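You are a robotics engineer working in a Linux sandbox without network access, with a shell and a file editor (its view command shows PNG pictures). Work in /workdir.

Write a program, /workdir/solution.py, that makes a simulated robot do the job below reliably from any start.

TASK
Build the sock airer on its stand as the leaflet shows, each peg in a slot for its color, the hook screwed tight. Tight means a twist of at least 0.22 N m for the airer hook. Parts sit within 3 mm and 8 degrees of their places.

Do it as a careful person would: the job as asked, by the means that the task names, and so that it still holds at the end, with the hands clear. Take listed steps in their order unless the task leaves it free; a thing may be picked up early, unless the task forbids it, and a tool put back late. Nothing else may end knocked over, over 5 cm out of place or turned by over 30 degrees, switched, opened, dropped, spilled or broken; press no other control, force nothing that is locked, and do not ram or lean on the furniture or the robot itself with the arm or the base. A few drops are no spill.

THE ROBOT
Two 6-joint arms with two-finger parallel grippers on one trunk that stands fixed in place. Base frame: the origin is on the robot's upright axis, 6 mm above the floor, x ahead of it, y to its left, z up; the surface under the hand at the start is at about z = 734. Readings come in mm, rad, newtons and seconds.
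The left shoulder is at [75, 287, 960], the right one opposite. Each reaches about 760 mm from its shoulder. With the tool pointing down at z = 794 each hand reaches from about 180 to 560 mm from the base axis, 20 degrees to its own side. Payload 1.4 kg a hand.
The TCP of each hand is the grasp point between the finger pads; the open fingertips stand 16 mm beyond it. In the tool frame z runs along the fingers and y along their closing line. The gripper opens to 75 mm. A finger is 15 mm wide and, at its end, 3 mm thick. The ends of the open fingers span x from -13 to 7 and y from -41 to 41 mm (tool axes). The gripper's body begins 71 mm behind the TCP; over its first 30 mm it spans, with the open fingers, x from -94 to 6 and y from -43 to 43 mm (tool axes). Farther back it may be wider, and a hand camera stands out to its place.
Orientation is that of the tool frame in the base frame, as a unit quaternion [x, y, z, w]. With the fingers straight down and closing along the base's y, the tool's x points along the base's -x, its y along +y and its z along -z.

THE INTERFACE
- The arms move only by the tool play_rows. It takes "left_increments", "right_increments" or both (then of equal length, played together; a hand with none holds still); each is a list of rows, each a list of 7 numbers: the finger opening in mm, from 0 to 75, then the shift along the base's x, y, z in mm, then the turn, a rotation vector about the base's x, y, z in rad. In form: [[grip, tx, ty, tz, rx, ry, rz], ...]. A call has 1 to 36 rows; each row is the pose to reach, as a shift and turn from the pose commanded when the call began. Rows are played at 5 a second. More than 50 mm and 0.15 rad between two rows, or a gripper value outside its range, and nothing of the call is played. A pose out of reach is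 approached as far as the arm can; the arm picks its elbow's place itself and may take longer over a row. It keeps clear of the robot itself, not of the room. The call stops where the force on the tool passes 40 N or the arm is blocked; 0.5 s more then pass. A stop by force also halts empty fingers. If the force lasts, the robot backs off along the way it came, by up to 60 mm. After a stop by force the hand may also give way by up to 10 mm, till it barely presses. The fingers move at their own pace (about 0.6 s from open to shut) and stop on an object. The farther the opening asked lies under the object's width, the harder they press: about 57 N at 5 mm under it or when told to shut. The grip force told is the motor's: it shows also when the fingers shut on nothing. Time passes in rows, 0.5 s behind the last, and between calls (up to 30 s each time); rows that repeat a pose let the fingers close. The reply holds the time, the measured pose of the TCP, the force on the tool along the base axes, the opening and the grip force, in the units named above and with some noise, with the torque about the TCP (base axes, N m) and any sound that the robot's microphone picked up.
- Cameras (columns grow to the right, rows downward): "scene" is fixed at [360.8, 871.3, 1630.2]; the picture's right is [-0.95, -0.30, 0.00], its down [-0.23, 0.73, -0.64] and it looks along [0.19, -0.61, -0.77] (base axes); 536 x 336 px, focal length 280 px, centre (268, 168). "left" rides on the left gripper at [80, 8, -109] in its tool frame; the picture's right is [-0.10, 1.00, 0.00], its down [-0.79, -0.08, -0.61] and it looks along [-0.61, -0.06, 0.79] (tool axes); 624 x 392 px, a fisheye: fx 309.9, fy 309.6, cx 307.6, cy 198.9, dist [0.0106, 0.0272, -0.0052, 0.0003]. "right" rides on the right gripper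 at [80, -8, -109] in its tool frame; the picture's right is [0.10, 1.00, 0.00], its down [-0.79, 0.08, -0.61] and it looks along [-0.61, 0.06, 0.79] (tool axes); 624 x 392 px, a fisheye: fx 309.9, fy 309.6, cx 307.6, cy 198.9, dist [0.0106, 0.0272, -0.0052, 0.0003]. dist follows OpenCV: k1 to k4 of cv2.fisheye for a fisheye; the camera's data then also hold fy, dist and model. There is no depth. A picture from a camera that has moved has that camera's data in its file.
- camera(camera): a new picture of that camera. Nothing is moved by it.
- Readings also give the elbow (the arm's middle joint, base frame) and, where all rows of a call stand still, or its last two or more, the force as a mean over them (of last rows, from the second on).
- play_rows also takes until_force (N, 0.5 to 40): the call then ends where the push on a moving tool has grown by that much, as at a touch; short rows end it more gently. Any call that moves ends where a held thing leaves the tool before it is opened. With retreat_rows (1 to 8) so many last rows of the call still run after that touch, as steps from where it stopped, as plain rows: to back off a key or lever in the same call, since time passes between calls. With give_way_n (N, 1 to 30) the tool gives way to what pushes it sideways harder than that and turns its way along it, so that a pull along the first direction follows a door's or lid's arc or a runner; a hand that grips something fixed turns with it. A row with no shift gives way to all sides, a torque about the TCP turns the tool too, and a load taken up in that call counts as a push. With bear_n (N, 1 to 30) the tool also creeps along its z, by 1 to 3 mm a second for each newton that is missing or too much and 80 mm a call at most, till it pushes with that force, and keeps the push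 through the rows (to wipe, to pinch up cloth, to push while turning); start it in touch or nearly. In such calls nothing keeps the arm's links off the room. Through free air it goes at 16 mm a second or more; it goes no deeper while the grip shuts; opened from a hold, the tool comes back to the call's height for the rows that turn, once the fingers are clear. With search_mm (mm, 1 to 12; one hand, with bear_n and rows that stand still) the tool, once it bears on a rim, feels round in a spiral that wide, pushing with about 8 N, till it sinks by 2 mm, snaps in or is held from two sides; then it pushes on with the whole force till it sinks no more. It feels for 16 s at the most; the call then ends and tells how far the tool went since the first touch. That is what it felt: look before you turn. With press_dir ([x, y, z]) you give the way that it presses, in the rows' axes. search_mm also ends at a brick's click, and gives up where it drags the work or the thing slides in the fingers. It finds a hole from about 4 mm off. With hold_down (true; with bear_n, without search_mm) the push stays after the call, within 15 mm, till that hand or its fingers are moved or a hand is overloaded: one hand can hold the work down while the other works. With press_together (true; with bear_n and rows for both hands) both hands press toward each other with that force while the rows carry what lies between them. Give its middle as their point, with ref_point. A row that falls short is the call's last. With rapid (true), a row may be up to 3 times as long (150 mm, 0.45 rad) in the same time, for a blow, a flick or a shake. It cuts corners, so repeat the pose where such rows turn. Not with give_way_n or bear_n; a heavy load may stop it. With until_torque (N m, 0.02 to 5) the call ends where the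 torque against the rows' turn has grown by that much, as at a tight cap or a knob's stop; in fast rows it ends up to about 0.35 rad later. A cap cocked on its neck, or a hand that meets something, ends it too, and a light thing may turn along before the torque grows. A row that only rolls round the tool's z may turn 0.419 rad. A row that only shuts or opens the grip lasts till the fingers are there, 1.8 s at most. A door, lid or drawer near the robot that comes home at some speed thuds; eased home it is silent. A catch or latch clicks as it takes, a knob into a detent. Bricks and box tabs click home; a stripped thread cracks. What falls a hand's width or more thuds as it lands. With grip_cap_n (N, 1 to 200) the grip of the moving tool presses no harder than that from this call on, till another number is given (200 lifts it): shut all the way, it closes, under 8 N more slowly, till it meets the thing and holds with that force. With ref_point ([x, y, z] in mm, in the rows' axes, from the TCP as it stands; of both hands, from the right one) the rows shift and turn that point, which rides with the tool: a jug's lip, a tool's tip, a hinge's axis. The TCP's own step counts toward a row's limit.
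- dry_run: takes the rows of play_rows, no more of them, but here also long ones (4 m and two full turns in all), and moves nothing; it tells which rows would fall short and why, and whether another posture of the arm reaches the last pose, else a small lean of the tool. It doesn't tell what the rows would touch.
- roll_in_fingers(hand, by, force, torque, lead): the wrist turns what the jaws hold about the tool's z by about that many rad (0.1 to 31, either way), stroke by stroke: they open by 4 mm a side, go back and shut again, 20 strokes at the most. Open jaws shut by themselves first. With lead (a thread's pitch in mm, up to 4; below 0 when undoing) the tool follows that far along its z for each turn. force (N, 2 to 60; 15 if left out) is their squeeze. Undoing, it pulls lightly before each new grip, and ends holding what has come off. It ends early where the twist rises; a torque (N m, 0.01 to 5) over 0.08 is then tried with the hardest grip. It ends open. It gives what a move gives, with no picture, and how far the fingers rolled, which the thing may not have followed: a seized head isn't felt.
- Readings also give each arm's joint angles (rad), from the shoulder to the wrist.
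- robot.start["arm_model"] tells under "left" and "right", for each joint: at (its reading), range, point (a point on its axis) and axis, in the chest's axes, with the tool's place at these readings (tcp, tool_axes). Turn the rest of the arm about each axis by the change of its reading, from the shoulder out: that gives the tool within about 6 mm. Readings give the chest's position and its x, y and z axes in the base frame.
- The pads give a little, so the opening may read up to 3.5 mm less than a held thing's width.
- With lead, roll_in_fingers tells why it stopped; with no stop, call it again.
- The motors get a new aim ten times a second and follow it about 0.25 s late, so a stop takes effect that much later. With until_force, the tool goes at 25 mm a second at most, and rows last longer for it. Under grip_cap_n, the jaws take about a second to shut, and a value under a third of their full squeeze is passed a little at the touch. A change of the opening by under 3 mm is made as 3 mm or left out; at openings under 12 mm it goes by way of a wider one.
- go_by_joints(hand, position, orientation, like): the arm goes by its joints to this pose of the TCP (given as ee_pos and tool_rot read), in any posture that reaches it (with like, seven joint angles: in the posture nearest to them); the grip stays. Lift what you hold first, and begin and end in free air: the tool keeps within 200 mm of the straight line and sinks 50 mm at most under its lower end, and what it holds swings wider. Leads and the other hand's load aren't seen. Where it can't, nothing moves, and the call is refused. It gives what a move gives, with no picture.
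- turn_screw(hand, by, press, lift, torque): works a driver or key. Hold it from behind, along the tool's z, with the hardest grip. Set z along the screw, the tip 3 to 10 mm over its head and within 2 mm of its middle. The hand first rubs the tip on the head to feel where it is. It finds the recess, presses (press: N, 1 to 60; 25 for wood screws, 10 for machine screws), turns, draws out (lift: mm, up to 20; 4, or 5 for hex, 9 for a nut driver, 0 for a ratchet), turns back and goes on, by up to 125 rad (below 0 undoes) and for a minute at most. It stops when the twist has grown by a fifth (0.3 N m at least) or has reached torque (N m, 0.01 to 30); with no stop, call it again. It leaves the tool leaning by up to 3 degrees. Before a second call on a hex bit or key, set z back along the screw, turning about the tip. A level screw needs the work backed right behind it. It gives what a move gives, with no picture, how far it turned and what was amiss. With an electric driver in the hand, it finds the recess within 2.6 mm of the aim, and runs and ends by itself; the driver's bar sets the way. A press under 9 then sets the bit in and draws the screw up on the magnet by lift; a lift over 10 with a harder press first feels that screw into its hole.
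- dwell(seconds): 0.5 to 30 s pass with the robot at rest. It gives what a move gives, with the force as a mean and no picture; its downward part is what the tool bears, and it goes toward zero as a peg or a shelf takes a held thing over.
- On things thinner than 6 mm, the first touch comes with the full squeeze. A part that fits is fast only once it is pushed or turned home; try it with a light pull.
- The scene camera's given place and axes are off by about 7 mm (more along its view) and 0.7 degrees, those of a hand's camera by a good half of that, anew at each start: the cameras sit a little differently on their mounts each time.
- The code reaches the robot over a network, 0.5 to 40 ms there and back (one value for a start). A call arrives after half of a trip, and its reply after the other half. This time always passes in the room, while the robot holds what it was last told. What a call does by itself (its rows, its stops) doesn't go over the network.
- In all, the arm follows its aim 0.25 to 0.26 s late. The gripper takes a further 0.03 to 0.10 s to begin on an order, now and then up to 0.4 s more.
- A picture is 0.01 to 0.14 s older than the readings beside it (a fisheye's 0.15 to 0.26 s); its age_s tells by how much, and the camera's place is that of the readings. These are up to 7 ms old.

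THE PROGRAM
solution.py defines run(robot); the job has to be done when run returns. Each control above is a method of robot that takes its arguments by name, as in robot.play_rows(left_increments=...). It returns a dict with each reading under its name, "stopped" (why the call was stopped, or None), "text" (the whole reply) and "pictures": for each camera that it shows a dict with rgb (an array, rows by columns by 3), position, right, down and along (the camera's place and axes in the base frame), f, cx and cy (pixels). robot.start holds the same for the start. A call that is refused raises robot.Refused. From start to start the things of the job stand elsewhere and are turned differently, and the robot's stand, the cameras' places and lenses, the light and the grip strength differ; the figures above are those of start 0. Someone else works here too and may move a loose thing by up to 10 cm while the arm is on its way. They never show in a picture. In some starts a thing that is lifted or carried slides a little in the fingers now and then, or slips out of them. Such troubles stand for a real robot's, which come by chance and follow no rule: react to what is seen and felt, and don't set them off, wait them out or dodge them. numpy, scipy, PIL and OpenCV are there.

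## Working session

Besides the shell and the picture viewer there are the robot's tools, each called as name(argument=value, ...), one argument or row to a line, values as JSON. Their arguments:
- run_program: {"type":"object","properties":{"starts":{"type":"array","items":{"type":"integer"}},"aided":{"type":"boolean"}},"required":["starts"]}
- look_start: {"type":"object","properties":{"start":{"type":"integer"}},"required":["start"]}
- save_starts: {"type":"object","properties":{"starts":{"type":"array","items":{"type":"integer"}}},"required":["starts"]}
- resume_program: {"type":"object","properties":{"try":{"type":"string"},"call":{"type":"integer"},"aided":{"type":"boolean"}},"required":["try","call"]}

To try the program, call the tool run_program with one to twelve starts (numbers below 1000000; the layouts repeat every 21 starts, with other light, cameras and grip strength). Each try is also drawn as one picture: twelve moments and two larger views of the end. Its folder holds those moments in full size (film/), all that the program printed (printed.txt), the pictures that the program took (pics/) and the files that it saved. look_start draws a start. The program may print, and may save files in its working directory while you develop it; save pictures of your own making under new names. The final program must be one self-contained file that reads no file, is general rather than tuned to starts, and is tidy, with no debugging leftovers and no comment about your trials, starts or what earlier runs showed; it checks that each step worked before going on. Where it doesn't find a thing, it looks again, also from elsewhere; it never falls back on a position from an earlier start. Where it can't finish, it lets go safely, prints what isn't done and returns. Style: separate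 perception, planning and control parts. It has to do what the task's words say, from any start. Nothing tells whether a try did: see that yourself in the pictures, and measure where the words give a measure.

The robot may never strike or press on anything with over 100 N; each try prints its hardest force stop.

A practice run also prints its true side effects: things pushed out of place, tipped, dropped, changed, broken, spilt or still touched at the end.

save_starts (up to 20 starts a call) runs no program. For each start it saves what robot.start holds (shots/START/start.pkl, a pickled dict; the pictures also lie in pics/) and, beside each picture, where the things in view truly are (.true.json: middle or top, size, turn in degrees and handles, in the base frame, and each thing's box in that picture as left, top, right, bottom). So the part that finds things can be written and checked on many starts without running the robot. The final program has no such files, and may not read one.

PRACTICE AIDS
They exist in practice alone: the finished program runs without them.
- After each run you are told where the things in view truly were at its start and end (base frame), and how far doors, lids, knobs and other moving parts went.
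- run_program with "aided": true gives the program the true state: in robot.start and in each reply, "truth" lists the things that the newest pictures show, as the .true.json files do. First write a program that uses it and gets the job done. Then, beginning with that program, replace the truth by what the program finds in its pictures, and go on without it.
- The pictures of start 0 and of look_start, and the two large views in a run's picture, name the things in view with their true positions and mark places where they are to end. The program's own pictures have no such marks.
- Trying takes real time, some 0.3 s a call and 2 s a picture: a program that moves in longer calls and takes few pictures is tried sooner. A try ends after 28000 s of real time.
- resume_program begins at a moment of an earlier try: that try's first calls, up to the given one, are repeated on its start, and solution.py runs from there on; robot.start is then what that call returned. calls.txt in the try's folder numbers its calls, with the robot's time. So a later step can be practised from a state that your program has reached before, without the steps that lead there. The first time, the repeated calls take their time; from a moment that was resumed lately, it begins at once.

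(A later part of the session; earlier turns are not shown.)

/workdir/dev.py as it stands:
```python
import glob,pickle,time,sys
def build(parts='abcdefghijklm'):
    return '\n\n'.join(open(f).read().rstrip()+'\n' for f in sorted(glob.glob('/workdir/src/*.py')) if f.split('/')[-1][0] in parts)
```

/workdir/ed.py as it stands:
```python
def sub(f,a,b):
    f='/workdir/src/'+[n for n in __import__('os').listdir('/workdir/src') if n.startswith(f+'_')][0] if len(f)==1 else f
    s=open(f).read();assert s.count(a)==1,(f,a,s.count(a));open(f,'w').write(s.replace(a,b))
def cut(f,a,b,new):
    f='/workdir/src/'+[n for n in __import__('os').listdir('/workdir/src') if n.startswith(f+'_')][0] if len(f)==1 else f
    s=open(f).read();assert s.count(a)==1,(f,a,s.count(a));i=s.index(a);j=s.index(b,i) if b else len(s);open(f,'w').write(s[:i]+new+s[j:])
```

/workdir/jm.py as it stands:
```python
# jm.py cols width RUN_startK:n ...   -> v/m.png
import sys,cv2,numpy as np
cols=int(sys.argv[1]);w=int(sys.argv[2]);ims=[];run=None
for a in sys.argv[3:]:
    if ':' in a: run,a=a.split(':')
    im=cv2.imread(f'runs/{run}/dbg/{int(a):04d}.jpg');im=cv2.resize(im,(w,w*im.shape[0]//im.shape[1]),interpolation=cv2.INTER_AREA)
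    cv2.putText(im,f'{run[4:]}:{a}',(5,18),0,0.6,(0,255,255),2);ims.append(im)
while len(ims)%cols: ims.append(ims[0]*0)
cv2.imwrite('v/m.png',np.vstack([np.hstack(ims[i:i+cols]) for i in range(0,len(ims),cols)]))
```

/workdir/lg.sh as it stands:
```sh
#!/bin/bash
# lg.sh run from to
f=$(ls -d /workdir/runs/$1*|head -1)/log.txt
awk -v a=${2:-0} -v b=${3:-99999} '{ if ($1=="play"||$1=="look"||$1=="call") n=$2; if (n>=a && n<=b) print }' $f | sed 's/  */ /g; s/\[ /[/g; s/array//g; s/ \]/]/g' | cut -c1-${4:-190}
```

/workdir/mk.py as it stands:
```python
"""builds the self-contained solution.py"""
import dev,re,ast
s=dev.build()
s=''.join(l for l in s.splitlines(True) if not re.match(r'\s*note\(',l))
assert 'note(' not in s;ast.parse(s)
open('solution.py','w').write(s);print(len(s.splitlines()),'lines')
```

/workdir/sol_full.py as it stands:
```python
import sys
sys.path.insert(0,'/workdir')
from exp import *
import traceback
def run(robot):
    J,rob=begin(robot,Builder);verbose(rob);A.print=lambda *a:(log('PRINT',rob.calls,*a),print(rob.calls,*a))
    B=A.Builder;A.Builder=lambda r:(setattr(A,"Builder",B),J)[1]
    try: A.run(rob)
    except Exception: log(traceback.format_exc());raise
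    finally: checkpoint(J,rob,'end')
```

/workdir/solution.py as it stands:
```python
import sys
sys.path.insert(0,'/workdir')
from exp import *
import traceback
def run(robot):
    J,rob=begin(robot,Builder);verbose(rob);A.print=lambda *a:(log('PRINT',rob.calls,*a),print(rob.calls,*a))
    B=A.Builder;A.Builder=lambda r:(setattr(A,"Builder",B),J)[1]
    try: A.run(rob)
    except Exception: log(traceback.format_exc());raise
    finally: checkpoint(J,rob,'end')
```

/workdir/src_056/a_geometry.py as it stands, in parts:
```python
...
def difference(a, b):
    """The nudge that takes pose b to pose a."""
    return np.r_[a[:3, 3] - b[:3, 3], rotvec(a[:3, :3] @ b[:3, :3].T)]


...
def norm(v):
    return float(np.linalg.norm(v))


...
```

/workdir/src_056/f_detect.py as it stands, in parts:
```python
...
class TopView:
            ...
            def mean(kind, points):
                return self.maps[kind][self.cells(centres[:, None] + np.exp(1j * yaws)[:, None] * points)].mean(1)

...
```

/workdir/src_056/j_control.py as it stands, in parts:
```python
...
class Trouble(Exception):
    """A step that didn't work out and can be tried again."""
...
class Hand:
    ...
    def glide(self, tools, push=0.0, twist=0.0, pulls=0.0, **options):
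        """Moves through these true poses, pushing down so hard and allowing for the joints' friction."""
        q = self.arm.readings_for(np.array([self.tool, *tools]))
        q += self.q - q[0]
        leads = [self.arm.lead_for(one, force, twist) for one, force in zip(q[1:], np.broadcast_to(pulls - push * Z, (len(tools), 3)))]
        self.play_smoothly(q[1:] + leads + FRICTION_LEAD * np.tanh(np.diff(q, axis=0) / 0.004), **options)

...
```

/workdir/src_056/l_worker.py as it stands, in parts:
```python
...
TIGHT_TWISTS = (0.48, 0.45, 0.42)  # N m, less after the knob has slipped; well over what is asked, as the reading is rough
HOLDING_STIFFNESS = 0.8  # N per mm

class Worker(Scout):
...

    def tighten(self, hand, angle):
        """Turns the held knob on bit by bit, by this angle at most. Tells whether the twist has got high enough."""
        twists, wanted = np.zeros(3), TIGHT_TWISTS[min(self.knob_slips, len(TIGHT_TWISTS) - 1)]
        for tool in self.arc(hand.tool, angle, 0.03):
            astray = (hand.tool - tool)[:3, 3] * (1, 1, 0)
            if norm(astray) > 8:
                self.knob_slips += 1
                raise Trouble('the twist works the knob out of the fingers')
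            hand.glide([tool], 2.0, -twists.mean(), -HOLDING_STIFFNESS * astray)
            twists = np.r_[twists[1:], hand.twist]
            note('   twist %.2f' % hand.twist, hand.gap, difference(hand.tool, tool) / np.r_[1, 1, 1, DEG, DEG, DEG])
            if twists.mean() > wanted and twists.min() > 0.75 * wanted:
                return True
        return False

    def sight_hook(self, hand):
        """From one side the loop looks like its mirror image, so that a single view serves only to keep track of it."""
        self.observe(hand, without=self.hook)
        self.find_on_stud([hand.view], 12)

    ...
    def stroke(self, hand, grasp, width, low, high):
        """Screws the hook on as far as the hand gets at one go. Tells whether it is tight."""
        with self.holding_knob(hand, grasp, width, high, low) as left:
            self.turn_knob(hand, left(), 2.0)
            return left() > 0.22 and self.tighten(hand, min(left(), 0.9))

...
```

```bash
cd /workdir && ./lg.sh 056_start1021 446 477 150 | grep -v truth | grep -v "twist " | head -40; python3 jm.py 4 400 056_start1021:$(ls runs/056_start1021/dbg | grep jpg | awk -F. '$1>440 && $1<480 {printf "%d ", $1}')
```

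```text
 play 446 3 1.7s tool [571.9 43.6 861.7] f [0.2 0.2 -0.4] tw 0.02/-0.02 F [0.3 -0.3 -0.6] gap 57.8 
 play 447 22 4.9s tool [563. 21.9 862.2] f [0.2 -0.2 0.3] tw -0.04/0.04 F [-2.7 2.3 0.6] gap 57.8 
 look 448 l 0.71 spine:59/0.51/13/0.54 d0.4 cover:132/0.58/18/0.44 d0.5
 loop 6 12 z 41.1
 play 449 1 1.9s tool [559.9 26.4 851.8] f [-0.5 -0.5 1.] tw -0.01/0.01 F [2.3 -1.3 -0.2] gap 57.8 
 play 450 1 0.7s tool [559.9 24.1 860.3] f [-1.3 -0.2 1.1] tw 0.00/-0.00 F [4.7 -5. -0.1] gap 57.8 
 play 451 1 0.8s tool [560.7 22.3 864.7] f [-1.2 -0.1 0.7] tw -0.03/0.03 F [0. 0.2 0.4] gap 57.8 
 play 452 3 1.8s tool [561.3 21.4 868.7] f [-0.2 -0.2 0.1] tw 0.00/-0.00 F [1.1 -1.2 2.2] gap 24.8 
 call 453 play_rows stopped in row 7 (left hand): the held thing left the tool; the commanded pose is now the measured one stopped in row 7 (left hand
 play 453 56 1.8s tool [553.3 21.2 869.2] f [1.6 -0.7 -0.7] tw 0.03/-0.03 F [-1.6 0.7 0.7] gap 19.5 {'until_torque': 0.2} 
 play 454 2 1.0s tool [547.4 24.2 862.5] f [1. 0.2 -2.3] tw -0.02/0.02 F [-1.4 0.8 -1.3] gap 19.5 
 play 455 3 1.3s tool [550.7 22.5 865.] f [4.2 -1.4 -1.5] tw 0.06/-0.06 F [3.1 -4.3 -0.1] gap 19.5 
 play 456 2 0.9s tool [548. 25.9 864.] f [2.8 -0.3 -1.9] tw 0.02/-0.02 F [1.5 -1.5 0.7] gap 19.5 
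 play 457 2 0.9s tool [549.9 24.2 863.7] f [3.9 -2.1 -2.2] tw 0.13/-0.13 F [0.1 -2.4 -0.2] gap 19.5 
 play 458 2 0.9s tool [546.9 26.5 861.9] f [2.9 -0.8 -2.2] tw -0.01/0.01 F [2.8 -3.5 0.2] gap 19.5 
 play 459 2 0.9s tool [549.3 25.6 863.2] f [3.5 -1.5 -1.3] tw 0.02/-0.02 F [-2.2 1.5 0.1] gap 19.5 
 play 460 2 1.0s tool [545.8 28.7 862.1] f [3.1 -1.1 -1.8] tw 0.05/-0.05 F [0.6 -0.5 0.1] gap 19.5 
 play 461 2 0.9s tool [549.5 25.2 865.1] f [4.2 -2.2 -2.] tw 0.02/-0.02 F [0.3 -0.3 -0.7] gap 19.5 
 play 462 3 1.1s tool [548.3 32.3 865.7] f [2.5 -0.3 -3.4] tw 0.05/-0.05 F [-2. 0.4 -0.1] gap 19.5 
 play 463 3 1.1s tool [547.2 21.5 866.1] f [4. -4. -2.9] tw 0.06/-0.06 F [-0.3 1.6 0.9] gap 19.5 
 play 464 5 1.5s tool [549.7 35.2 866.8] f [4.5 2.7 -4.1] tw 0.02/-0.02 F [-0.9 -6.3 1.6] gap 19.8 
 play 465 6 1.9s tool [542.8 2.8 870.4] f [2.9 -2.7 -2.5] tw 0.03/-0.03 F [2.4 -2.2 -0.5] gap 19.5 
 play 466 3 1.3s tool [542.8 -0.4 872.] f [3. -2.4 -2.8] tw 0.04/-0.04 F [1.6 -0.3 -0.2] gap 57.4 
 play 467 4 1.3s tool [539.4 4.4 902.] f [1. -1.2 -0.9] tw 0.00/-0.00 F [0.7 -0.4 -0.5] gap 57.4 
realigned [-0. 0.1 -0. 0. -0. 0.]
 play 469 13 3.1s tool [532.4 78.5 905.7] f [-0.7 0.7 0.9] tw 0.01/-0.01 F [1.3 -0.5 0.6] gap 74.9 
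 look 470 l 0.84 rack:44/0.48/9/0.89 d2.9 spine:35/0.43/4/1.00 d1.2
 play 471 27 6.3s tool [173.8 548. 1029.2] f [-0.2 0. 1.6] tw 0.00/-0.00 F [-0.6 -1.7 -0.9] gap 74.9 
 play 472 28 242.5s tool [553.5 -28.8 916.5] f [1.4 2.1 -1.1] tw 0.01/-0.01 F [-5.2 -1.2 0.8] gap 74.9 
 look 473 r 0.86 spine:44/0.45/0/0.00 d2.3
 play 474 21 5.1s tool [513.5 23.9 921.6] f [0.6 0.2 0.1] tw 0.00/-0.00 F [1.3 0.3 1.] gap 74.9 
 look 475 r 0.86 
 loop 30 180 z 40.8
strokes left 40.0000000000683 [276. 390.]
 play 477 39 9.6s tool [170.7 -548.3 1028.8] f [0.7 -0.1 -1.3] tw 0.00/-0.00 F [1. -2.2 1.2] gap 74.9 
```

View /workdir/v/m.png

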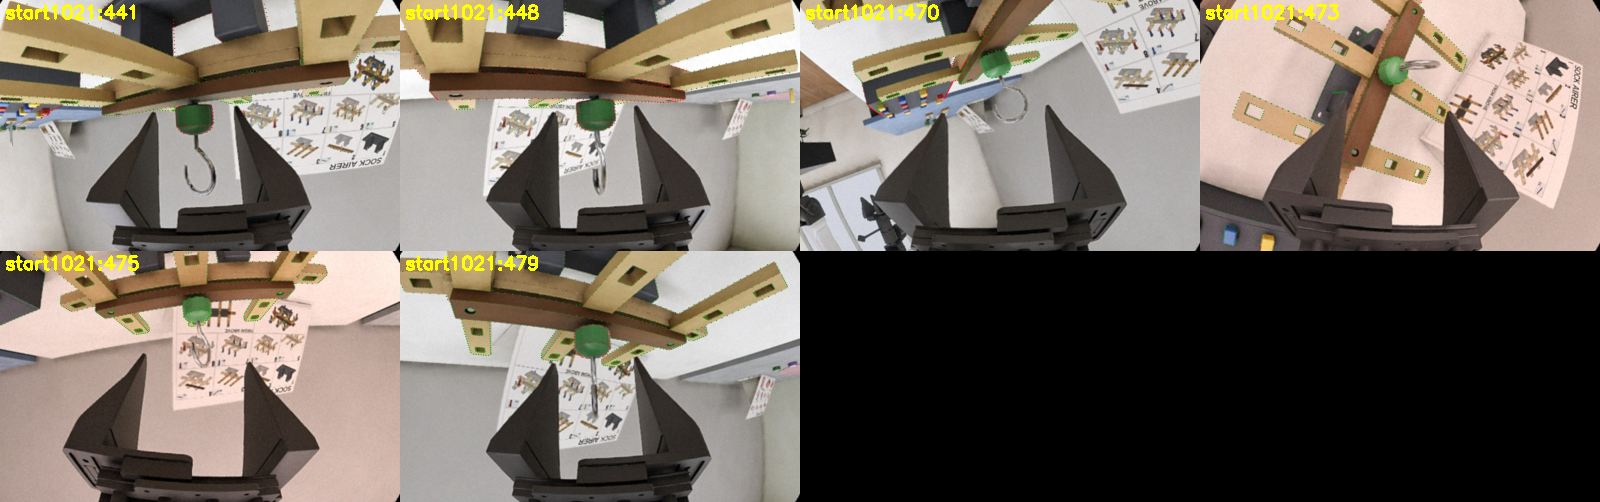

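```bash
cd /workdir && python3 - <<'EOF'
from ed import *
cut('l', "    def tighten(self", "    def sight_hook", '''    def tighten(self, hand, angle, width):
        """Turns the held knob on bit by bit, by this angle at most. Tells whether the twist has got high enough."""
        twists, wanted = [0.0] * 3, TIGHT_TWISTS[min(self.knob_slips, len(TIGHT_TWISTS) - 1)]
        for tool in self.arc(hand.tool, angle, 0.03):
            astray = (hand.tool - tool)[:3, 3] * (1, 1, 0)
            if norm(astray) > 8 or hand.gap < width - 5:
                self.knob_slips += int(max(twists) > 0.75 * wanted)
                raise Trouble('the knob has worked its way out of the fingers')
            hand.glide([tool], 2.0, -np.mean(twists[-3:]), -HOLDING_STIFFNESS * astray)
            twists.append(hand.twist)
            note('   twist %.2f' % hand.twist, hand.gap, difference(hand.tool, tool) / np.r_[1, 1, 1, DEG, DEG, DEG])
            if np.mean(twists[-3:]) > wanted and min(twists[-3:]) > 0.75 * wanted:
                return True
        return False

''')
sub('l', "self.tighten(hand, min(left(), 0.9))", "self.tighten(hand, min(left(), 0.9), width)")
sub('l', "HOLDING_STIFFNESS = 0.8", "HOLDING_STIFFNESS = 0.6")
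EOF
python3 mk.py && python3 lint.py | head -4 && cp sol_full.py solution.py && rm -rf runs/0[0-3]*/dbg runs/04[0-6]*/dbg && df -h /workdir | tail -1
```

```text
3217 lines
unused top ['run']
stored only attrs set()
undefined []
long []
/dev/vda        252G   22G   60G  27% /
```

run_program(
  starts=[1009,1010,1012,1013,1014,1015,1016,1017,1018,1019,1020,1022],
)

```text
start 1009: the program ran to its end; ended at 2258 s after 1224 calls; force stops 0; side effects: none; picture: runs/057_start1009/film.png
truly, at the start (base frame, mm): airer spine middle [566.0, 324.0, 755.0], turned -1.0 degrees; cross bar middle [481.0, 219.0, 737.0], turned 11.0 degrees; cross bar middle [559.0, 590.0, 737.0], turned -30.0 degrees; cross bar middle [596.0, 436.0, 737.0], turned 168.0 degrees; cover strip middle [585.0, -79.0, 736.0], turned 89.0 degrees; red hanging peg middle [451.0, -277.0, 774.0], turned -96.0 degrees; red hanging peg middle [359.0, -213.0, 774.0], turned -96.0 degrees; yellow hanging peg middle [316.0, -155.0, 774.0], turned -96.0 degrees; yellow hanging peg middle [304.0, -260.0, 774.0], turned -96.0 degrees; yellow hanging peg middle [347.0, -319.0, 774.0], turned -96.0 degrees; yellow hanging peg middle [414.0, -166.0, 774.0], turned -96.0 degrees; yellow hanging peg middle [402.0, -271.0, 774.0], turned -96.0 degrees; yellow hanging peg middle [445.0, -330.0, 774.0], turned -96.0 degrees; blue hanging peg middle [310.0, -207.0, 774.0], turned -96.0 degrees; blue hanging peg middle [298.0, -313.0, 774.0], turned -96.0 degrees; blue hanging peg middle [365.0, -160.0, 774.0], turned -96.0 degrees
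truly, at the end (base frame, mm): airer spine middle [496.0, 72.0, 829.0], turned -97.0 degrees; cross bar middle [508.0, 170.0, 825.0], turned 173.0 degrees; cross bar middle [486.0, -26.0, 825.0], turned -6.0 degrees; cross bar middle [496.0, 72.0, 825.0], turned 173.0 degrees; cover strip middle [496.0, 71.0, 836.0], turned 83.0 degrees; red hanging peg middle [479.0, -72.0, 798.0], turned -95.0 degrees; red hanging peg middle [513.0, 216.0, 797.0], turned -95.0 degrees; yellow hanging peg middle [555.0, 64.0, 809.0], turned -8.0 degrees; yellow hanging peg middle [568.0, 163.0, 809.0], turned -6.0 degrees; yellow hanging peg middle [427.0, -19.0, 809.0], turned 175.0 degrees; yellow hanging peg middle [545.0, -33.0, 809.0], turned 175.0 degrees; yellow hanging peg middle [437.0, 78.0, 809.0], turned 176.0 degrees; yellow hanging peg middle [450.0, 177.0, 808.0], turned -7.0 degrees; blue hanging peg middle [608.0, 59.0, 808.0], turned -7.0 degrees; blue hanging peg middle [383.0, 85.0, 808.0], turned 176.0 degrees; blue hanging peg middle [598.0, -39.0, 809.0], turned 177.0 degrees
65 Done: looking round
160 Done: clearing the site
187 Done: the spine on the stand
230 Trying again: the cross bar slipped out of the fingers
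304 Done: the cross bars
308 Trying again: the cover strip is not where it was
339 Trying again: the cover strip slipped out of the fingers
400 Done: the cover strip
597 Done: the hook screwed tight
857 Done: the yellow pegs
1103 Done: the blue pegs
1186 Done: the red pegs
1201 Done: every peg seen in its slot
1223 Done: the cross bars set square

start 1010: the program ran to its end; ended at 2015 s after 1107 calls; force stops 0; side effects: none; picture: runs/057_start1010/film.png
truly, at the start (base frame, mm): airer spine middle [392.0, 339.0, 757.0], turned -15.0 degrees; cross bar middle [425.0, 442.0, 741.0], turned 0.0 degrees; cross bar middle [531.0, 505.0, 741.0], turned -174.0 degrees; cross bar middle [502.0, 674.0, 741.0], turned 33.0 degrees; cover strip middle [735.0, -73.0, 740.0], turned 8.0 degrees; red hanging peg middle [444.0, -195.0, 776.0], turned -87.0 degrees; red hanging peg middle [346.0, -148.0, 776.0], turned -87.0 degrees; yellow hanging peg middle [295.0, -99.0, 776.0], turned -87.0 degrees; yellow hanging peg middle [301.0, -202.0, 776.0], turned -87.0 degrees; yellow hanging peg middle [351.0, -251.0, 776.0], turned -87.0 degrees; yellow hanging peg middle [391.0, -94.0, 776.0], turned -87.0 degrees; yellow hanging peg middle [396.0, -197.0, 776.0], turned -87.0 degrees; yellow hanging peg middle [447.0, -246.0, 776.0], turned -87.0 degrees; blue hanging peg middle [298.0, -150.0, 776.0], turned -87.0 degrees; blue hanging peg middle [303.0, -253.0, 776.0], turned -87.0 degrees; blue hanging peg middle [343.0, -96.0, 776.0], turned -87.0 degrees
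truly, at the end (base frame, mm): airer spine middle [434.0, 156.0, 829.0], turned -87.0 degrees; cross bar middle [434.0, 156.0, 826.0], turned 2.0 degrees; cross bar middle [439.0, 61.0, 826.0], turned -177.0 degrees; cross bar middle [429.0, 252.0, 826.0], turned 3.0 degrees; cover strip middle [433.0, 156.0, 836.0], turned 93.0 degrees; red hanging peg middle [427.0, 297.0, 798.0], turned -85.0 degrees; red hanging peg middle [441.0, 15.0, 799.0], turned -85.0 degrees; yellow hanging peg middle [491.0, 158.0, 810.0], turned 2.0 degrees; yellow hanging peg middle [497.0, 64.0, 810.0], turned 4.0 degrees; yellow hanging peg middle [372.0, 247.0, 811.0], turned 3.0 degrees; yellow hanging peg middle [487.0, 255.0, 810.0], turned 3.0 degrees; yellow hanging peg middle [377.0, 154.0, 810.0], turned 2.0 degrees; yellow hanging peg middle [382.0, 57.0, 810.0], turned 4.0 degrees; blue hanging peg middle [544.0, 160.0, 810.0], turned 2.0 degrees; blue hanging peg middle [320.0, 246.0, 810.0], turned -178.0 degrees; blue hanging peg middle [539.0, 258.0, 810.0], turned 3.0 degrees
66 Done: looking round
95 Done: clearing the site
107 Trying again: the spine slipped out of the fingers
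154 Done: the spine on the stand
254 Done: the cross bars
302 Done: the cover strip
480 Done: the hook screwed tight
754 Done: the yellow pegs
942 Trying again: the peg slipped out of the fingers
1018 Done: the blue pegs
1093 Done: the red pegs
1106 Done: every peg seen in its slot
1106 Done: the cross bars set square

start 1012: the program ran to its end; ended at 4304 s after 1921 calls; force stops 0; side effects: none; picture: runs/057_start1012/film.png
truly, at the start (base frame, mm): airer spine middle [405.0, 313.0, 765.0], turned -150.0 degrees; cross bar middle [380.0, 506.0, 746.0], turned 176.0 degrees; cross bar middle [422.0, 670.0, 746.0], turned 180.0 degrees; cross bar middle [348.0, 576.0, 746.0], turned 6.0 degrees; cover strip middle [525.0, -213.0, 745.0], turned 100.0 degrees; red hanging peg middle [471.0, -183.0, 786.0], turned -84.0 degrees; red hanging peg middle [357.0, -137.0, 786.0], turned -84.0 degrees; yellow hanging peg middle [297.0, -84.0, 786.0], turned -84.0 degrees; yellow hanging peg middle [310.0, -201.0, 786.0], turned -84.0 degrees; yellow hanging peg middle [370.0, -253.0, 786.0], turned -84.0 degrees; yellow hanging peg middle [404.0, -73.0, 786.0], turned -84.0 degrees; yellow hanging peg middle [417.0, -189.0, 786.0], turned -84.0 degrees; yellow hanging peg middle [477.0, -241.0, 786.0], turned -84.0 degrees; blue hanging peg middle [303.0, -142.0, 786.0], turned -84.0 degrees; blue hanging peg middle [316.0, -259.0, 786.0], turned -84.0 degrees; blue hanging peg middle [351.0, -78.0, 786.0], turned -84.0 degrees
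truly, at the end (base frame, mm): airer spine middle [431.0, 169.0, 846.0], turned 96.0 degrees; cross bar middle [421.0, 277.0, 842.0], turned -175.0 degrees; cross bar middle [442.0, 61.0, 842.0], turned -174.0 degrees; cross bar middle [431.0, 169.0, 842.0], turned 5.0 degrees; cover strip middle [432.0, 168.0, 854.0], turned 96.0 degrees; red hanging peg middle [447.0, 10.0, 811.0], turned -83.0 degrees; red hanging peg middle [415.0, 327.0, 811.0], turned -84.0 degrees; yellow hanging peg middle [507.0, 69.0, 824.0], turned 6.0 degrees; yellow hanging peg middle [357.0, 270.0, 824.0], turned 5.0 degrees; yellow hanging peg middle [486.0, 283.0, 824.0], turned 5.0 degrees; yellow hanging peg middle [366.0, 164.0, 824.0], turned 5.0 degrees; yellow hanging peg middle [377.0, 54.0, 824.0], turned 7.0 degrees; blue hanging peg middle [566.0, 75.0, 823.0], turned 6.0 degrees; blue hanging peg middle [297.0, 265.0, 824.0], turned 6.0 degrees; blue hanging peg middle [544.0, 289.0, 824.0], turned 5.0 degrees; blue hanging peg middle [318.0, 47.0, 824.0], turned -173.0 degrees
68 Done: looking round
833 Done: clearing the site
871 Done: the spine on the stand
993 Done: the cross bars
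1033 Done: the cover strip
1213 Done: the hook screwed tight
1436 Done: the yellow pegs
1712 Done: the blue pegs
1785 Done: the red pegs
1799 Done: every peg seen in its slot
1920 Done: the cross bars set square

start 1013: the program ran to its end; ended at 943 s after 363 calls; force stops 2, the hardest at 40 N; side effects: none; picture: runs/057_start1013/film.png
truly, at the start (base frame, mm): airer spine middle [483.0, 338.0, 764.0], turned -19.0 degrees; cross bar middle [513.0, 459.0, 745.0], turned 174.0 degrees; cross bar middle [516.0, 529.0, 745.0], turned -6.0 degrees; cross bar middle [589.0, 662.0, 745.0], turned -154.0 degrees; cover strip middle [736.0, -174.0, 744.0], turned 127.0 degrees; red hanging peg middle [488.0, -189.0, 785.0], turned -91.0 degrees; red hanging peg middle [381.0, -129.0, 785.0], turned -91.0 degrees; yellow hanging peg middle [329.0, -70.0, 785.0], turned -91.0 degrees; yellow hanging peg middle [327.0, -186.0, 785.0], turned -91.0 degrees; yellow hanging peg middle [380.0, -245.0, 785.0], turned -91.0 degrees; yellow hanging peg middle [436.0, -72.0, 785.0], turned -91.0 degrees; yellow hanging peg middle [434.0, -188.0, 785.0], turned -91.0 degrees; yellow hanging peg middle [487.0, -246.0, 785.0], turned -91.0 degrees; blue hanging peg middle [328.0, -128.0, 785.0], turned -91.0 degrees; blue hanging peg middle [326.0, -244.0, 785.0], turned -91.0 degrees; blue hanging peg middle [382.0, -71.0, 785.0], turned -91.0 degrees
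truly, at the end (base frame, mm): airer spine middle [492.0, 166.0, 845.0], turned -91.0 degrees; cross bar middle [489.0, 59.0, 841.0], turned 179.0 degrees; cross bar middle [493.0, 166.0, 841.0], turned -2.0 degrees; cross bar middle [495.0, 273.0, 841.0], turned 180.0 degrees; cover strip middle [811.0, -206.0, 744.0], turned 93.0 degrees; red hanging peg middle [488.0, -189.0, 785.0], turned -91.0 degrees; yellow hanging peg middle [327.0, -186.0, 785.0], turned -91.0 degrees; yellow hanging peg middle [380.0, -245.0, 785.0], turned -91.0 degrees; yellow hanging peg middle [436.0, -72.0, 785.0], turned -91.0 degrees; yellow hanging peg middle [434.0, -188.0, 785.0], turned -91.0 degrees; yellow hanging peg middle [487.0, -246.0, 785.0], turned -91.0 degrees; blue hanging peg middle [326.0, -244.0, 785.0], turned -91.0 degrees; blue hanging peg middle [433.0, -246.0, 785.0], turned -91.0 degrees; airer hook middle [365.0, 655.0, 779.0], turned 29.0 degrees
65 Done: looking round
137 Trying again: stopped in row 5 (right hand): the force on the tool passed its limit at 40 N (the readings are from after the stop); the commanded pose is now the measured one
208 Trying again: stopped in row 8 (right hand): the force on the tool passed its limit at 40 N (the readings are from after the stop); the commanded pose is now the measured one
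238 Done: clearing the site
268 Done: the spine on the stand
355 Done: the cross bars
362 Not done, as no hand gets at the cover strip: the cover strip, the hook screwed tight, the yellow pegs, the blue pegs, the red pegs, every peg seen in its slot, the cross bars set square

start 1014: the program ran to its end; ended at 1868 s after 981 calls; force stops 0; side effects: none; picture: runs/057_start1014/film.png
truly, at the start (base frame, mm): airer spine middle [469.0, 379.0, 770.0], turned -173.0 degrees; cross bar middle [438.0, 463.0, 754.0], turned -7.0 degrees; cross bar middle [596.0, 526.0, 754.0], turned 168.0 degrees; cross bar middle [531.0, 620.0, 754.0], turned 169.0 degrees; cover strip middle [684.0, -192.0, 753.0], turned 17.0 degrees; red hanging peg middle [444.0, -174.0, 788.0], turned -95.0 degrees; red hanging peg middle [356.0, -115.0, 788.0], turned -95.0 degrees; yellow hanging peg middle [313.0, -61.0, 788.0], turned -95.0 degrees; yellow hanging peg middle [305.0, -161.0, 788.0], turned -95.0 degrees; yellow hanging peg middle [347.0, -216.0, 788.0], turned -95.0 degrees; yellow hanging peg middle [406.0, -69.0, 788.0], turned -95.0 degrees; yellow hanging peg middle [398.0, -170.0, 788.0], turned -95.0 degrees; yellow hanging peg middle [440.0, -224.0, 788.0], turned -95.0 degrees; blue hanging peg middle [309.0, -111.0, 788.0], turned -95.0 degrees; blue hanging peg middle [300.0, -212.0, 788.0], turned -95.0 degrees; blue hanging peg middle [360.0, -65.0, 788.0], turned -95.0 degrees
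truly, at the end (base frame, mm): airer spine middle [485.0, 175.0, 840.0], turned -96.0 degrees; cross bar middle [484.0, 175.0, 837.0], turned -6.0 degrees; cross bar middle [476.0, 82.0, 837.0], turned 173.0 degrees; cross bar middle [494.0, 268.0, 837.0], turned 175.0 degrees; cover strip middle [485.0, 175.0, 847.0], turned 84.0 degrees; red hanging peg middle [499.0, 312.0, 810.0], turned -95.0 degrees; red hanging peg middle [470.0, 37.0, 810.0], turned -95.0 degrees; yellow hanging peg middle [550.0, 263.0, 821.0], turned -5.0 degrees; yellow hanging peg middle [540.0, 169.0, 821.0], turned -7.0 degrees; yellow hanging peg middle [438.0, 273.0, 822.0], turned -5.0 degrees; yellow hanging peg middle [532.0, 76.0, 821.0], turned -7.0 degrees; yellow hanging peg middle [429.0, 181.0, 821.0], turned -6.0 degrees; yellow hanging peg middle [420.0, 88.0, 821.0], turned 174.0 degrees; blue hanging peg middle [601.0, 259.0, 821.0], turned -5.0 degrees; blue hanging peg middle [591.0, 163.0, 821.0], turned -6.0 degrees; blue hanging peg middle [378.0, 187.0, 821.0], turned -7.0 degrees
66 Done: looking round
99 Done: clearing the site
130 Done: the spine on the stand
224 Done: the cross bars
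254 Done: the cover strip
467 Done: the hook screwed tight
670 Done: the yellow pegs
877 Done: the blue pegs
947 Done: the red pegs
961 Done: every peg seen in its slot
980 Done: the cross bars set square

start 1015: the program ran to its end; ended at 2553 s after 1140 calls; force stops 0; side effects: none; picture: runs/057_start1015/film.png
truly, at the start (base frame, mm): airer spine middle [460.0, 252.0, 763.0], turned 21.0 degrees; cross bar middle [453.0, 462.0, 746.0], turned 7.0 degrees; cross bar middle [447.0, 518.0, 746.0], turned 6.0 degrees; cross bar middle [372.0, 585.0, 746.0], turned 6.0 degrees; cover strip middle [616.0, -83.0, 745.0], turned 118.0 degrees; red hanging peg middle [520.0, -200.0, 781.0], turned -84.0 degrees; red hanging peg middle [419.0, -159.0, 781.0], turned -84.0 degrees; yellow hanging peg middle [366.0, -113.0, 781.0], turned -84.0 degrees; yellow hanging peg middle [377.0, -216.0, 781.0], turned -84.0 degrees; yellow hanging peg middle [431.0, -262.0, 781.0], turned -84.0 degrees; yellow hanging peg middle [461.0, -102.0, 781.0], turned -84.0 degrees; yellow hanging peg middle [473.0, -205.0, 781.0], turned -84.0 degrees; yellow hanging peg middle [526.0, -251.0, 781.0], turned -84.0 degrees; blue hanging peg middle [372.0, -165.0, 781.0], turned -84.0 degrees; blue hanging peg middle [383.0, -267.0, 781.0], turned -84.0 degrees; blue hanging peg middle [413.0, -108.0, 781.0], turned -84.0 degrees
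truly, at the end (base frame, mm): airer spine middle [489.0, 149.0, 835.0], turned 97.0 degrees; cross bar middle [489.0, 149.0, 831.0], turned 6.0 degrees; cross bar middle [478.0, 245.0, 831.0], turned 7.0 degrees; cross bar middle [501.0, 54.0, 831.0], turned 6.0 degrees; cover strip middle [489.0, 149.0, 842.0], turned 97.0 degrees; red hanging peg middle [506.0, 9.0, 804.0], turned -83.0 degrees; red hanging peg middle [472.0, 290.0, 804.0], turned -82.0 degrees; yellow hanging peg middle [546.0, 155.0, 815.0], turned 6.0 degrees; yellow hanging peg middle [536.0, 251.0, 815.0], turned 7.0 degrees; yellow hanging peg middle [444.0, 47.0, 815.0], turned 5.0 degrees; yellow hanging peg middle [559.0, 61.0, 816.0], turned 7.0 degrees; yellow hanging peg middle [431.0, 143.0, 815.0], turned -175.0 degrees; yellow hanging peg middle [421.0, 237.0, 815.0], turned -174.0 degrees; blue hanging peg middle [599.0, 160.0, 815.0], turned 6.0 degrees; blue hanging peg middle [392.0, 42.0, 815.0], turned 5.0 degrees; blue hanging peg middle [588.0, 258.0, 815.0], turned 8.0 degrees
65 Done: looking round
119 Done: clearing the site
163 Done: the spine on the stand
242 Done: the cross bars
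272 Done: the cover strip
482 Done: the hook screwed tight
748 Done: the yellow pegs
979 Done: the blue pegs
1057 Done: the red pegs
1072 Done: every peg seen in its slot
1139 Done: the cross bars set square

start 1016: the program ran to its end; ended at 2339 s after 1054 calls; force stops 0; side effects: none; picture: runs/057_start1016/film.png
truly, at the start (base frame, mm): airer spine middle [586.0, 422.0, 755.0], turned 12.0 degrees; cross bar middle [503.0, 279.0, 739.0], turned 13.0 degrees; cross bar middle [571.0, 523.0, 739.0], turned -6.0 degrees; cross bar middle [638.0, 614.0, 739.0], turned -164.0 degrees; cover strip middle [570.0, -211.0, 738.0], turned -105.0 degrees; red hanging peg middle [474.0, -186.0, 773.0], turned -97.0 degrees; red hanging peg middle [388.0, -126.0, 773.0], turned -97.0 degrees; yellow hanging peg middle [348.0, -71.0, 773.0], turned -97.0 degrees; yellow hanging peg middle [337.0, -170.0, 773.0], turned -97.0 degrees; yellow hanging peg middle [377.0, -225.0, 773.0], turned -97.0 degrees; yellow hanging peg middle [440.0, -82.0, 773.0], turned -97.0 degrees; yellow hanging peg middle [428.0, -181.0, 773.0], turned -97.0 degrees; yellow hanging peg middle [469.0, -236.0, 773.0], turned -97.0 degrees; blue hanging peg middle [342.0, -120.0, 773.0], turned -97.0 degrees; blue hanging peg middle [331.0, -220.0, 773.0], turned -97.0 degrees; blue hanging peg middle [394.0, -76.0, 773.0], turned -97.0 degrees
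truly, at the end (base frame, mm): airer spine middle [526.0, 161.0, 824.0], turned -97.0 degrees; cross bar middle [537.0, 252.0, 821.0], turned -6.0 degrees; cross bar middle [526.0, 161.0, 821.0], turned -8.0 degrees; cross bar middle [514.0, 69.0, 821.0], turned 173.0 degrees; cover strip middle [525.0, 161.0, 831.0], turned -97.0 degrees; red hanging peg middle [508.0, 26.0, 795.0], turned -96.0 degrees; red hanging peg middle [543.0, 297.0, 795.0], turned -97.0 degrees; yellow hanging peg middle [582.0, 154.0, 806.0], turned -8.0 degrees; yellow hanging peg middle [593.0, 247.0, 806.0], turned -7.0 degrees; yellow hanging peg middle [482.0, 258.0, 805.0], turned -6.0 degrees; yellow hanging peg middle [570.0, 62.0, 806.0], turned -6.0 degrees; yellow hanging peg middle [471.0, 168.0, 805.0], turned -7.0 degrees; yellow hanging peg middle [460.0, 76.0, 805.0], turned 174.0 degrees; blue hanging peg middle [621.0, 57.0, 805.0], turned -6.0 degrees; blue hanging peg middle [632.0, 147.0, 805.0], turned -7.0 degrees; blue hanging peg middle [421.0, 175.0, 805.0], turned -8.0 degrees
66 Done: looking round
126 Done: clearing the site
155 Done: the spine on the stand
272 Done: the cross bars
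317 Done: the cover strip
498 Done: the hook screwed tight
705 Done: the yellow pegs
929 Done: the blue pegs
1014 Done: the red pegs
1030 Done: every peg seen in its slot
1053 Done: the cross bars set square

start 1017: the program ran to its end; ended at 1923 s after 1104 calls; force stops 0; side effects: none; picture: runs/057_start1017/film.png
truly, at the start (base frame, mm): airer spine middle [621.0, 117.0, 768.0], turned 111.0 degrees; cross bar middle [433.0, 367.0, 750.0], turned 10.0 degrees; cross bar middle [516.0, 445.0, 750.0], turned 0.0 degrees; cross bar middle [531.0, 586.0, 750.0], turned 13.0 degrees; cover strip middle [666.0, -334.0, 749.0], turned 26.0 degrees; red hanging peg middle [469.0, -263.0, 789.0], turned -92.0 degrees; red hanging peg middle [366.0, -203.0, 789.0], turned -92.0 degrees; yellow hanging peg middle [315.0, -145.0, 789.0], turned -92.0 degrees; yellow hanging peg middle [311.0, -258.0, 789.0], turned -92.0 degrees; yellow hanging peg middle [362.0, -317.0, 789.0], turned -92.0 degrees; yellow hanging peg middle [420.0, -149.0, 789.0], turned -92.0 degrees; yellow hanging peg middle [416.0, -262.0, 789.0], turned -92.0 degrees; yellow hanging peg middle [467.0, -320.0, 789.0], turned -92.0 degrees; blue hanging peg middle [313.0, -202.0, 789.0], turned -92.0 degrees; blue hanging peg middle [310.0, -315.0, 789.0], turned -92.0 degrees; blue hanging peg middle [368.0, -147.0, 789.0], turned -92.0 degrees
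truly, at the end (base frame, mm): airer spine middle [482.0, 89.0, 847.0], turned 89.0 degrees; cross bar middle [479.0, -16.0, 843.0], turned -2.0 degrees; cross bar middle [484.0, 194.0, 843.0], turned -2.0 degrees; cross bar middle [481.0, 90.0, 843.0], turned -2.0 degrees; cover strip middle [482.0, 89.0, 855.0], turned 89.0 degrees; red hanging peg middle [478.0, -65.0, 813.0], turned 88.0 degrees; yellow hanging peg middle [545.0, 87.0, 827.0], turned -2.0 degrees; yellow hanging peg middle [418.0, 91.0, 825.0], turned -2.0 degrees; yellow hanging peg middle [416.0, -14.0, 826.0], turned -3.0 degrees; yellow hanging peg middle [548.0, 192.0, 826.0], turned -2.0 degrees; yellow hanging peg middle [542.0, -17.0, 826.0], turned -1.0 degrees; blue hanging peg middle [601.0, 86.0, 825.0], turned -2.0 degrees; blue hanging peg middle [361.0, 93.0, 825.0], turned -1.0 degrees; blue hanging peg middle [605.0, 191.0, 825.0], turned -2.0 degrees; blue hanging peg middle [600.0, -20.0, 826.0], turned 179.0 degrees; blue hanging peg middle [359.0, -13.0, 825.0], turned 178.0 degrees
67 Done: looking round
95 Done: clearing the site
124 Done: the spine on the stand
219 Done: the cross bars
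262 Done: the cover strip
493 Done: the hook screwed tight
744 Done: the yellow pegs
1009 Done: the blue pegs
1086 Done: the red pegs
1103 Done: every peg seen in its slot
1103 Done: the cross bars set square

start 1018: the program ran to its end; ended at 1338 s after 553 calls; force stops 0; side effects: none; picture: runs/057_start1018/film.png
truly, at the start (base frame, mm): airer spine middle [458.0, 428.0, 761.0], turned 176.0 degrees; cross bar middle [506.0, 522.0, 744.0], turned -16.0 degrees; cross bar middle [418.0, 381.0, 744.0], turned 176.0 degrees; cross bar middle [459.0, 666.0, 744.0], turned -22.0 degrees; cover strip middle [625.0, -210.0, 743.0], turned 84.0 degrees; red hanging peg middle [452.0, -170.0, 779.0], turned -93.0 degrees; red hanging peg middle [361.0, -114.0, 779.0], turned -93.0 degrees; yellow hanging peg middle [317.0, -60.0, 779.0], turned -93.0 degrees; yellow hanging peg middle [311.0, -162.0, 779.0], turned -93.0 degrees; yellow hanging peg middle [355.0, -215.0, 779.0], turned -93.0 degrees; yellow hanging peg middle [411.0, -66.0, 779.0], turned -93.0 degrees; yellow hanging peg middle [405.0, -168.0, 779.0], turned -93.0 degrees; yellow hanging peg middle [449.0, -221.0, 779.0], turned -93.0 degrees; blue hanging peg middle [314.0, -111.0, 779.0], turned -93.0 degrees; blue hanging peg middle [308.0, -213.0, 779.0], turned -93.0 degrees; blue hanging peg middle [364.0, -63.0, 779.0], turned -93.0 degrees
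truly, at the end (base frame, mm): airer spine middle [504.0, 379.0, 752.0], turned 164.0 degrees; cross bar middle [506.0, 525.0, 744.0], turned -13.0 degrees; cross bar middle [538.0, -212.0, 744.0], turned 84.0 degrees; cross bar middle [459.0, 666.0, 744.0], turned -22.0 degrees; cover strip middle [596.0, -198.0, 743.0], turned 74.0 degrees; yellow hanging peg middle [355.0, -215.0, 779.0], turned -93.0 degrees; yellow hanging peg middle [449.0, -221.0, 779.0], turned -93.0 degrees; blue hanging peg middle [308.0, -213.0, 779.0], turned -93.0 degrees; blue hanging peg middle [402.0, -218.0, 779.0], turned -93.0 degrees; airer hook middle [381.0, 614.0, 774.0], turned 94.0 degrees
68 Done: looking round
172 Done: clearing the site
175 Trying again: the spine is not where it was
194 Trying again: the spine slipped out of the fingers
220 Trying again: the spine slipped out of the fingers
552 Not done, as the spine slipped out of the fingers: the spine on the stand, the cross bars, the cover strip, the hook screwed tight, the yellow pegs, the blue pegs, the red pegs, every peg seen in its slot, the cross bars set square

start 1019: the program ran to its end; ended at 2704 s after 1174 calls; force stops 1, the hardest at 43 N; side effects: none; picture: runs/057_start1019/film.png
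truly, at the start (base frame, mm): airer spine middle [466.0, 274.0, 759.0], turned -8.0 degrees; cross bar middle [343.0, 35.0, 743.0], turned -116.0 degrees; cross bar middle [528.0, 367.0, 743.0], turned 172.0 degrees; cross bar middle [658.0, 412.0, 743.0], turned -10.0 degrees; cover strip middle [548.0, -249.0, 742.0], turned -108.0 degrees; red hanging peg middle [435.0, -313.0, 777.0], turned -96.0 degrees; red hanging peg middle [347.0, -252.0, 777.0], turned -96.0 degrees; yellow hanging peg middle [306.0, -197.0, 777.0], turned -96.0 degrees; yellow hanging peg middle [295.0, -298.0, 777.0], turned -96.0 degrees; yellow hanging peg middle [336.0, -353.0, 777.0], turned -96.0 degrees; yellow hanging peg middle [399.0, -207.0, 777.0], turned -96.0 degrees; yellow hanging peg middle [388.0, -308.0, 777.0], turned -96.0 degrees; yellow hanging peg middle [429.0, -363.0, 777.0], turned -96.0 degrees; blue hanging peg middle [300.0, -247.0, 777.0], turned -96.0 degrees; blue hanging peg middle [289.0, -348.0, 777.0], turned -96.0 degrees; blue hanging peg middle [353.0, -202.0, 777.0], turned -96.0 degrees
truly, at the end (base frame, mm): airer spine middle [482.0, 35.0, 829.0], turned -97.0 degrees; cross bar middle [472.0, -58.0, 826.0], turned 174.0 degrees; cross bar middle [482.0, 35.0, 826.0], turned 171.0 degrees; cross bar middle [494.0, 128.0, 826.0], turned -6.0 degrees; cover strip middle [482.0, 35.0, 836.0], turned -97.0 degrees; red hanging peg middle [466.0, -103.0, 799.0], turned -96.0 degrees; red hanging peg middle [499.0, 172.0, 799.0], turned -96.0 degrees; yellow hanging peg middle [539.0, 26.0, 811.0], turned -10.0 degrees; yellow hanging peg middle [550.0, 123.0, 811.0], turned -6.0 degrees; yellow hanging peg middle [416.0, -51.0, 811.0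], turned 174.0 degrees; yellow hanging peg middle [426.0, 44.0, 811.0], turned 173.0 degrees; yellow hanging peg middle [438.0, 134.0, 810.0], turned -5.0 degrees; yellow hanging peg middle [527.0, -64.0, 810.0], turned 174.0 degrees; blue hanging peg middle [589.0, 18.0, 811.0], turned -8.0 degrees; blue hanging peg middle [364.0, -46.0, 810.0], turned 176.0 degrees; blue hanging peg middle [579.0, -70.0, 810.0], turned 175.0 degrees
66 Done: looking round
79 Trying again: stopped in row 3 (left hand): the held thing left the tool; the commanded pose is now the measured one
84 Trying again: the hook is not where it was
117 Trying again: stopped in row 3 (right hand): the force on the tool passed its limit at 43 N (the readings are from after the stop); the commanded pose is now the measured one
164 Done: clearing the site
195 Done: the spine on the stand
239 Trying again: the cross bar is not where it was
311 Done: the cross bars
340 Done: the cover strip
582 Done: the hook screwed tight
810 Done: the yellow pegs
1044 Done: the blue pegs
1116 Done: the red pegs
1132 Done: every peg seen in its slot
1173 Done: the cross bars set square

start 1020: the program did not end by itself; ended at 115 s after 54 calls; force stops 0; side effects: none; picture: runs/057_start1020/film.png
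truly, at the start (base frame, mm): airer spine middle [479.0, 286.0, 754.0], turned 43.0 degrees; cross bar middle [504.0, 443.0, 737.0], turned 5.0 degrees; cross bar middle [561.0, 507.0, 737.0], turned 1.0 degrees; cross bar middle [538.0, 596.0, 737.0], turned -2.0 degrees; cover strip middle [656.0, -176.0, 736.0], turned -121.0 degrees; red hanging peg middle [534.0, -205.0, 773.0], turned -89.0 degrees; red hanging peg middle [437.0, -155.0, 773.0], turned -89.0 degrees; yellow hanging peg middle [388.0, -103.0, 773.0], turned -89.0 degrees; yellow hanging peg middle [390.0, -207.0, 773.0], turned -89.0 degrees; yellow hanging peg middle [438.0, -259.0, 773.0], turned -89.0 degrees; yellow hanging peg middle [485.0, -102.0, 773.0], turned -89.0 degrees; yellow hanging peg middle [486.0, -206.0, 773.0], turned -89.0 degrees; yellow hanging peg middle [535.0, -257.0, 773.0], turned -89.0 degrees; blue hanging peg middle [389.0, -155.0, 773.0], turned -89.0 degrees; blue hanging peg middle [390.0, -259.0, 773.0], turned -89.0 degrees; blue hanging peg middle [436.0, -103.0, 773.0], turned -89.0 degrees
truly, at the end (base frame, mm): airer spine middle [479.0, 286.0, 754.0], turned 43.0 degrees; cross bar middle [504.0, 443.0, 737.0], turned 5.0 degrees; cross bar middle [561.0, 507.0, 737.0], turned 1.0 degrees; cross bar middle [538.0, 596.0, 737.0], turned -2.0 degrees; cover strip middle [656.0, -176.0, 736.0], turned -121.0 degrees; red hanging peg middle [534.0, -205.0, 773.0], turned -89.0 degrees; red hanging peg middle [437.0, -155.0, 773.0], turned -89.0 degrees; yellow hanging peg middle [388.0, -103.0, 773.0], turned -89.0 degrees; yellow hanging peg middle [390.0, -207.0, 773.0], turned -89.0 degrees; yellow hanging peg middle [438.0, -259.0, 773.0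], turned -89.0 degrees; yellow hanging peg middle [485.0, -102.0, 773.0], turned -89.0 degrees; yellow hanging peg middle [486.0, -206.0, 773.0], turned -89.0 degrees; yellow hanging peg middle [535.0, -257.0, 773.0], turned -89.0 degrees; blue hanging peg middle [389.0, -155.0, 773.0], turned -89.0 degrees; blue hanging peg middle [390.0, -259.0, 773.0], turned -89.0 degrees; blue hanging peg middle [436.0, -103.0, 773.0], turned -89.0 degrees

start 1022: the program ran to its end; ended at 4112 s after 1845 calls; force stops 6, the hardest at 56 N; side effects: none; picture: runs/057_start1022/film.png
truly, at the start (base frame, mm): airer spine middle [572.0, 232.0, 768.0], turned -165.0 degrees; cross bar middle [573.0, 351.0, 750.0], turned -8.0 degrees; cross bar middle [554.0, 486.0, 750.0], turned -1.0 degrees; cross bar middle [660.0, 583.0, 750.0], turned 170.0 degrees; cover strip middle [522.0, -463.0, 749.0], turned -11.0 degrees; red hanging peg middle [569.0, -269.0, 788.0], turned -90.0 degrees; red hanging peg middle [466.0, -213.0, 788.0], turned -90.0 degrees; yellow hanging peg middle [415.0, -157.0, 788.0], turned -90.0 degrees; yellow hanging peg middle [415.0, -268.0, 788.0], turned -90.0 degrees; yellow hanging peg middle [466.0, -324.0, 788.0], turned -90.0 degrees; yellow hanging peg middle [518.0, -158.0, 788.0], turned -90.0 degrees; yellow hanging peg middle [517.0, -268.0, 788.0], turned -90.0 degrees; yellow hanging peg middle [568.0, -324.0, 788.0], turned -90.0 degrees; blue hanging peg middle [415.0, -213.0, 788.0], turned -90.0 degrees; blue hanging peg middle [415.0, -324.0, 788.0], turned -90.0 degrees; blue hanging peg middle [466.0, -158.0, 788.0], turned -90.0 degrees
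truly, at the end (base frame, mm): airer spine middle [572.0, 84.0, 845.0], turned 90.0 degrees; cross bar middle [572.0, 84.0, 841.0], turned 0.0 degrees; cross bar middle [572.0, 186.0, 841.0], turned 0.0 degrees; cross bar middle [573.0, -19.0, 841.0], turned -179.0 degrees; cover strip middle [572.0, 84.0, 852.0], turned 90.0 degrees; red hanging peg middle [572.0, 236.0, 812.0], turned -88.0 degrees; red hanging peg middle [574.0, -68.0, 811.0], turned -91.0 degrees; yellow hanging peg middle [634.0, 186.0, 824.0], turned 0.0 degrees; yellow hanging peg middle [633.0, 84.0, 824.0], turned 0.0 degrees; yellow hanging peg middle [511.0, 84.0, 824.0], turned 2.0 degrees; yellow hanging peg middle [634.0, -19.0, 824.0], turned -180.0 degrees; yellow hanging peg middle [510.0, 186.0, 824.0], turned 0.0 degrees; yellow hanging peg middle [510.0, -19.0, 824.0], turned 1.0 degrees; blue hanging peg middle [690.0, 83.0, 823.0], turned -1.0 degrees; blue hanging peg middle [454.0, 84.0, 824.0], turned -1.0 degrees; blue hanging peg middle [689.0, 186.0, 824.0], turned 0.0 degrees
66 Done: looking round
201 Trying again: stopped in row 5 (right hand): the force on the tool passed its limit at 56 N (the readings are from after the stop); the commanded pose is now the measured one
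204 Trying again: stopped in row 4 (right hand): the force on the tool passed its limit at 52 N (the readings are from after the stop); the commanded pose is now the measured one
207 Trying again: stopped in row 4 (right hand): the force on the tool passed its limit at 50 N (the readings are from after the stop); the commanded pose is now the measured one
210 Trying again: stopped in row 4 (right hand): the force on the tool passed its limit at 51 N (the readings are from after the stop); the commanded pose is now the measured one
213 Trying again: stopped in row 4 (right hand): the force on the tool passed its limit at 52 N (the readings are from after the stop); the commanded pose is now the measured one
216 Trying again: stopped in row 5 (right hand): the force on the tool passed its limit at 51 N (the readings are from after the stop); the commanded pose is now the measured one
307 Done: clearing the site
339 Done: the spine on the stand
448 Done: the cross bars
532 Done: the cover strip
680 Trying again: the hook does not go into its place
1091 Done: the hook screwed tight
1381 Done: the yellow pegs
1673 Done: the blue pegs
1768 Done: the red pegs
1783 Done: every peg seen in its slot
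1844 Done: the cross bars set square
```

```bash
cd /workdir && ls -la --time-style=full-iso runs/057_start1020 | head -12; tail -5 runs/057_start1020/log.txt | cut -c1-200; cat runs/057_start1020/printed.txt | tail -5; tail -3 runs/057_start1020/calls.txt; for d in runs/057*; do echo "$d $(stat -c %y $d/pics/001_right.png | cut -c12-19) $(stat -c %y $d/log.txt | cut -c12-19)"; done; dmesg 2>/dev/null | grep -i -E "oom|killed" | tail -5; free -m
```

```text
total 1588
drwxr-xr-x   5 agent agent    4096 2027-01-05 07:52:11.254010402 +0000 .
drwxr-xr-x 157 agent agent    4096 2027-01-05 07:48:42.290000412 +0000 ..
-rw-r--r--   1 agent agent     991 1970-01-01 00:00:00.000000000 +0000 calls.txt
drwxr-xr-x   2 agent agent    4096 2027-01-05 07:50:32.270005670 +0000 dbg
drwxr-xr-x   2 agent agent    4096 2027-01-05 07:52:10.658010373 +0000 film
-rw-r--r--   1 agent agent 1589376 1970-01-01 00:00:00.000000000 +0000 film.png
-rw-r--r--   1 agent agent    3093 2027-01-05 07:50:32.273377321 +0000 log.txt
drwxr-xr-x   2 agent agent    4096 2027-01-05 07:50:29.441696011 +0000 pics
-rw-r--r--   1 agent agent       0 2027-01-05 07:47:45.311140568 +0000 printed.txt
-rw-r--r--   1 agent agent     380 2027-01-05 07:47:44.896081259 +0000 solution.py
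   play 50 24 5.8s tool [ 172.2 -543.5 1032.2] f [-0.2  0.1  1.3] tw 0.02/-0.02 F [-1.1  2.  -2.1] gap 75.0  
   play 51 31 42.3s tool [407.8 -54.6 878.5] f [-0.2  0.2 -0.2] tw -0.01/0.01 F [ 3.7 -2.2 -0.3] gap 75.0  
  look 52 l  0.95 
   play 53 35 8.0s tool [440.5  21.3 872.9] f [-0.  -0.1  0.3] tw -0.01/0.01 F [ 2.6 -2.2 -1.1] gap 75.0  
  look 54 l  0.92 
52 107.0 s camera
53 115.0 s play_rows
54 115.0 s camera
runs/057_start1009 00:00:00 08:41:40
runs/057_start1010 00:00:00 08:38:55
runs/057_start1012 00:00:00 09:17:59
runs/057_start1013 00:00:00 08:06:59
runs/057_start1014 00:00:00 08:35:34
runs/057_start1015 00:00:00 08:50:17
runs/057_start1016 00:00:00 08:46:00
runs/057_start1017 00:00:00 08:36:27
runs/057_start1018 00:00:00 08:11:30
runs/057_start1019 00:00:00 08:52:11
runs/057_start1020 00:00:00 07:50:32
runs/057_start1022 00:00:00 09:22:43
               total        used        free      shared  buff/cache   available
Mem:            3984         377        3604          13         253        3607
Swap:              0           0           0
```

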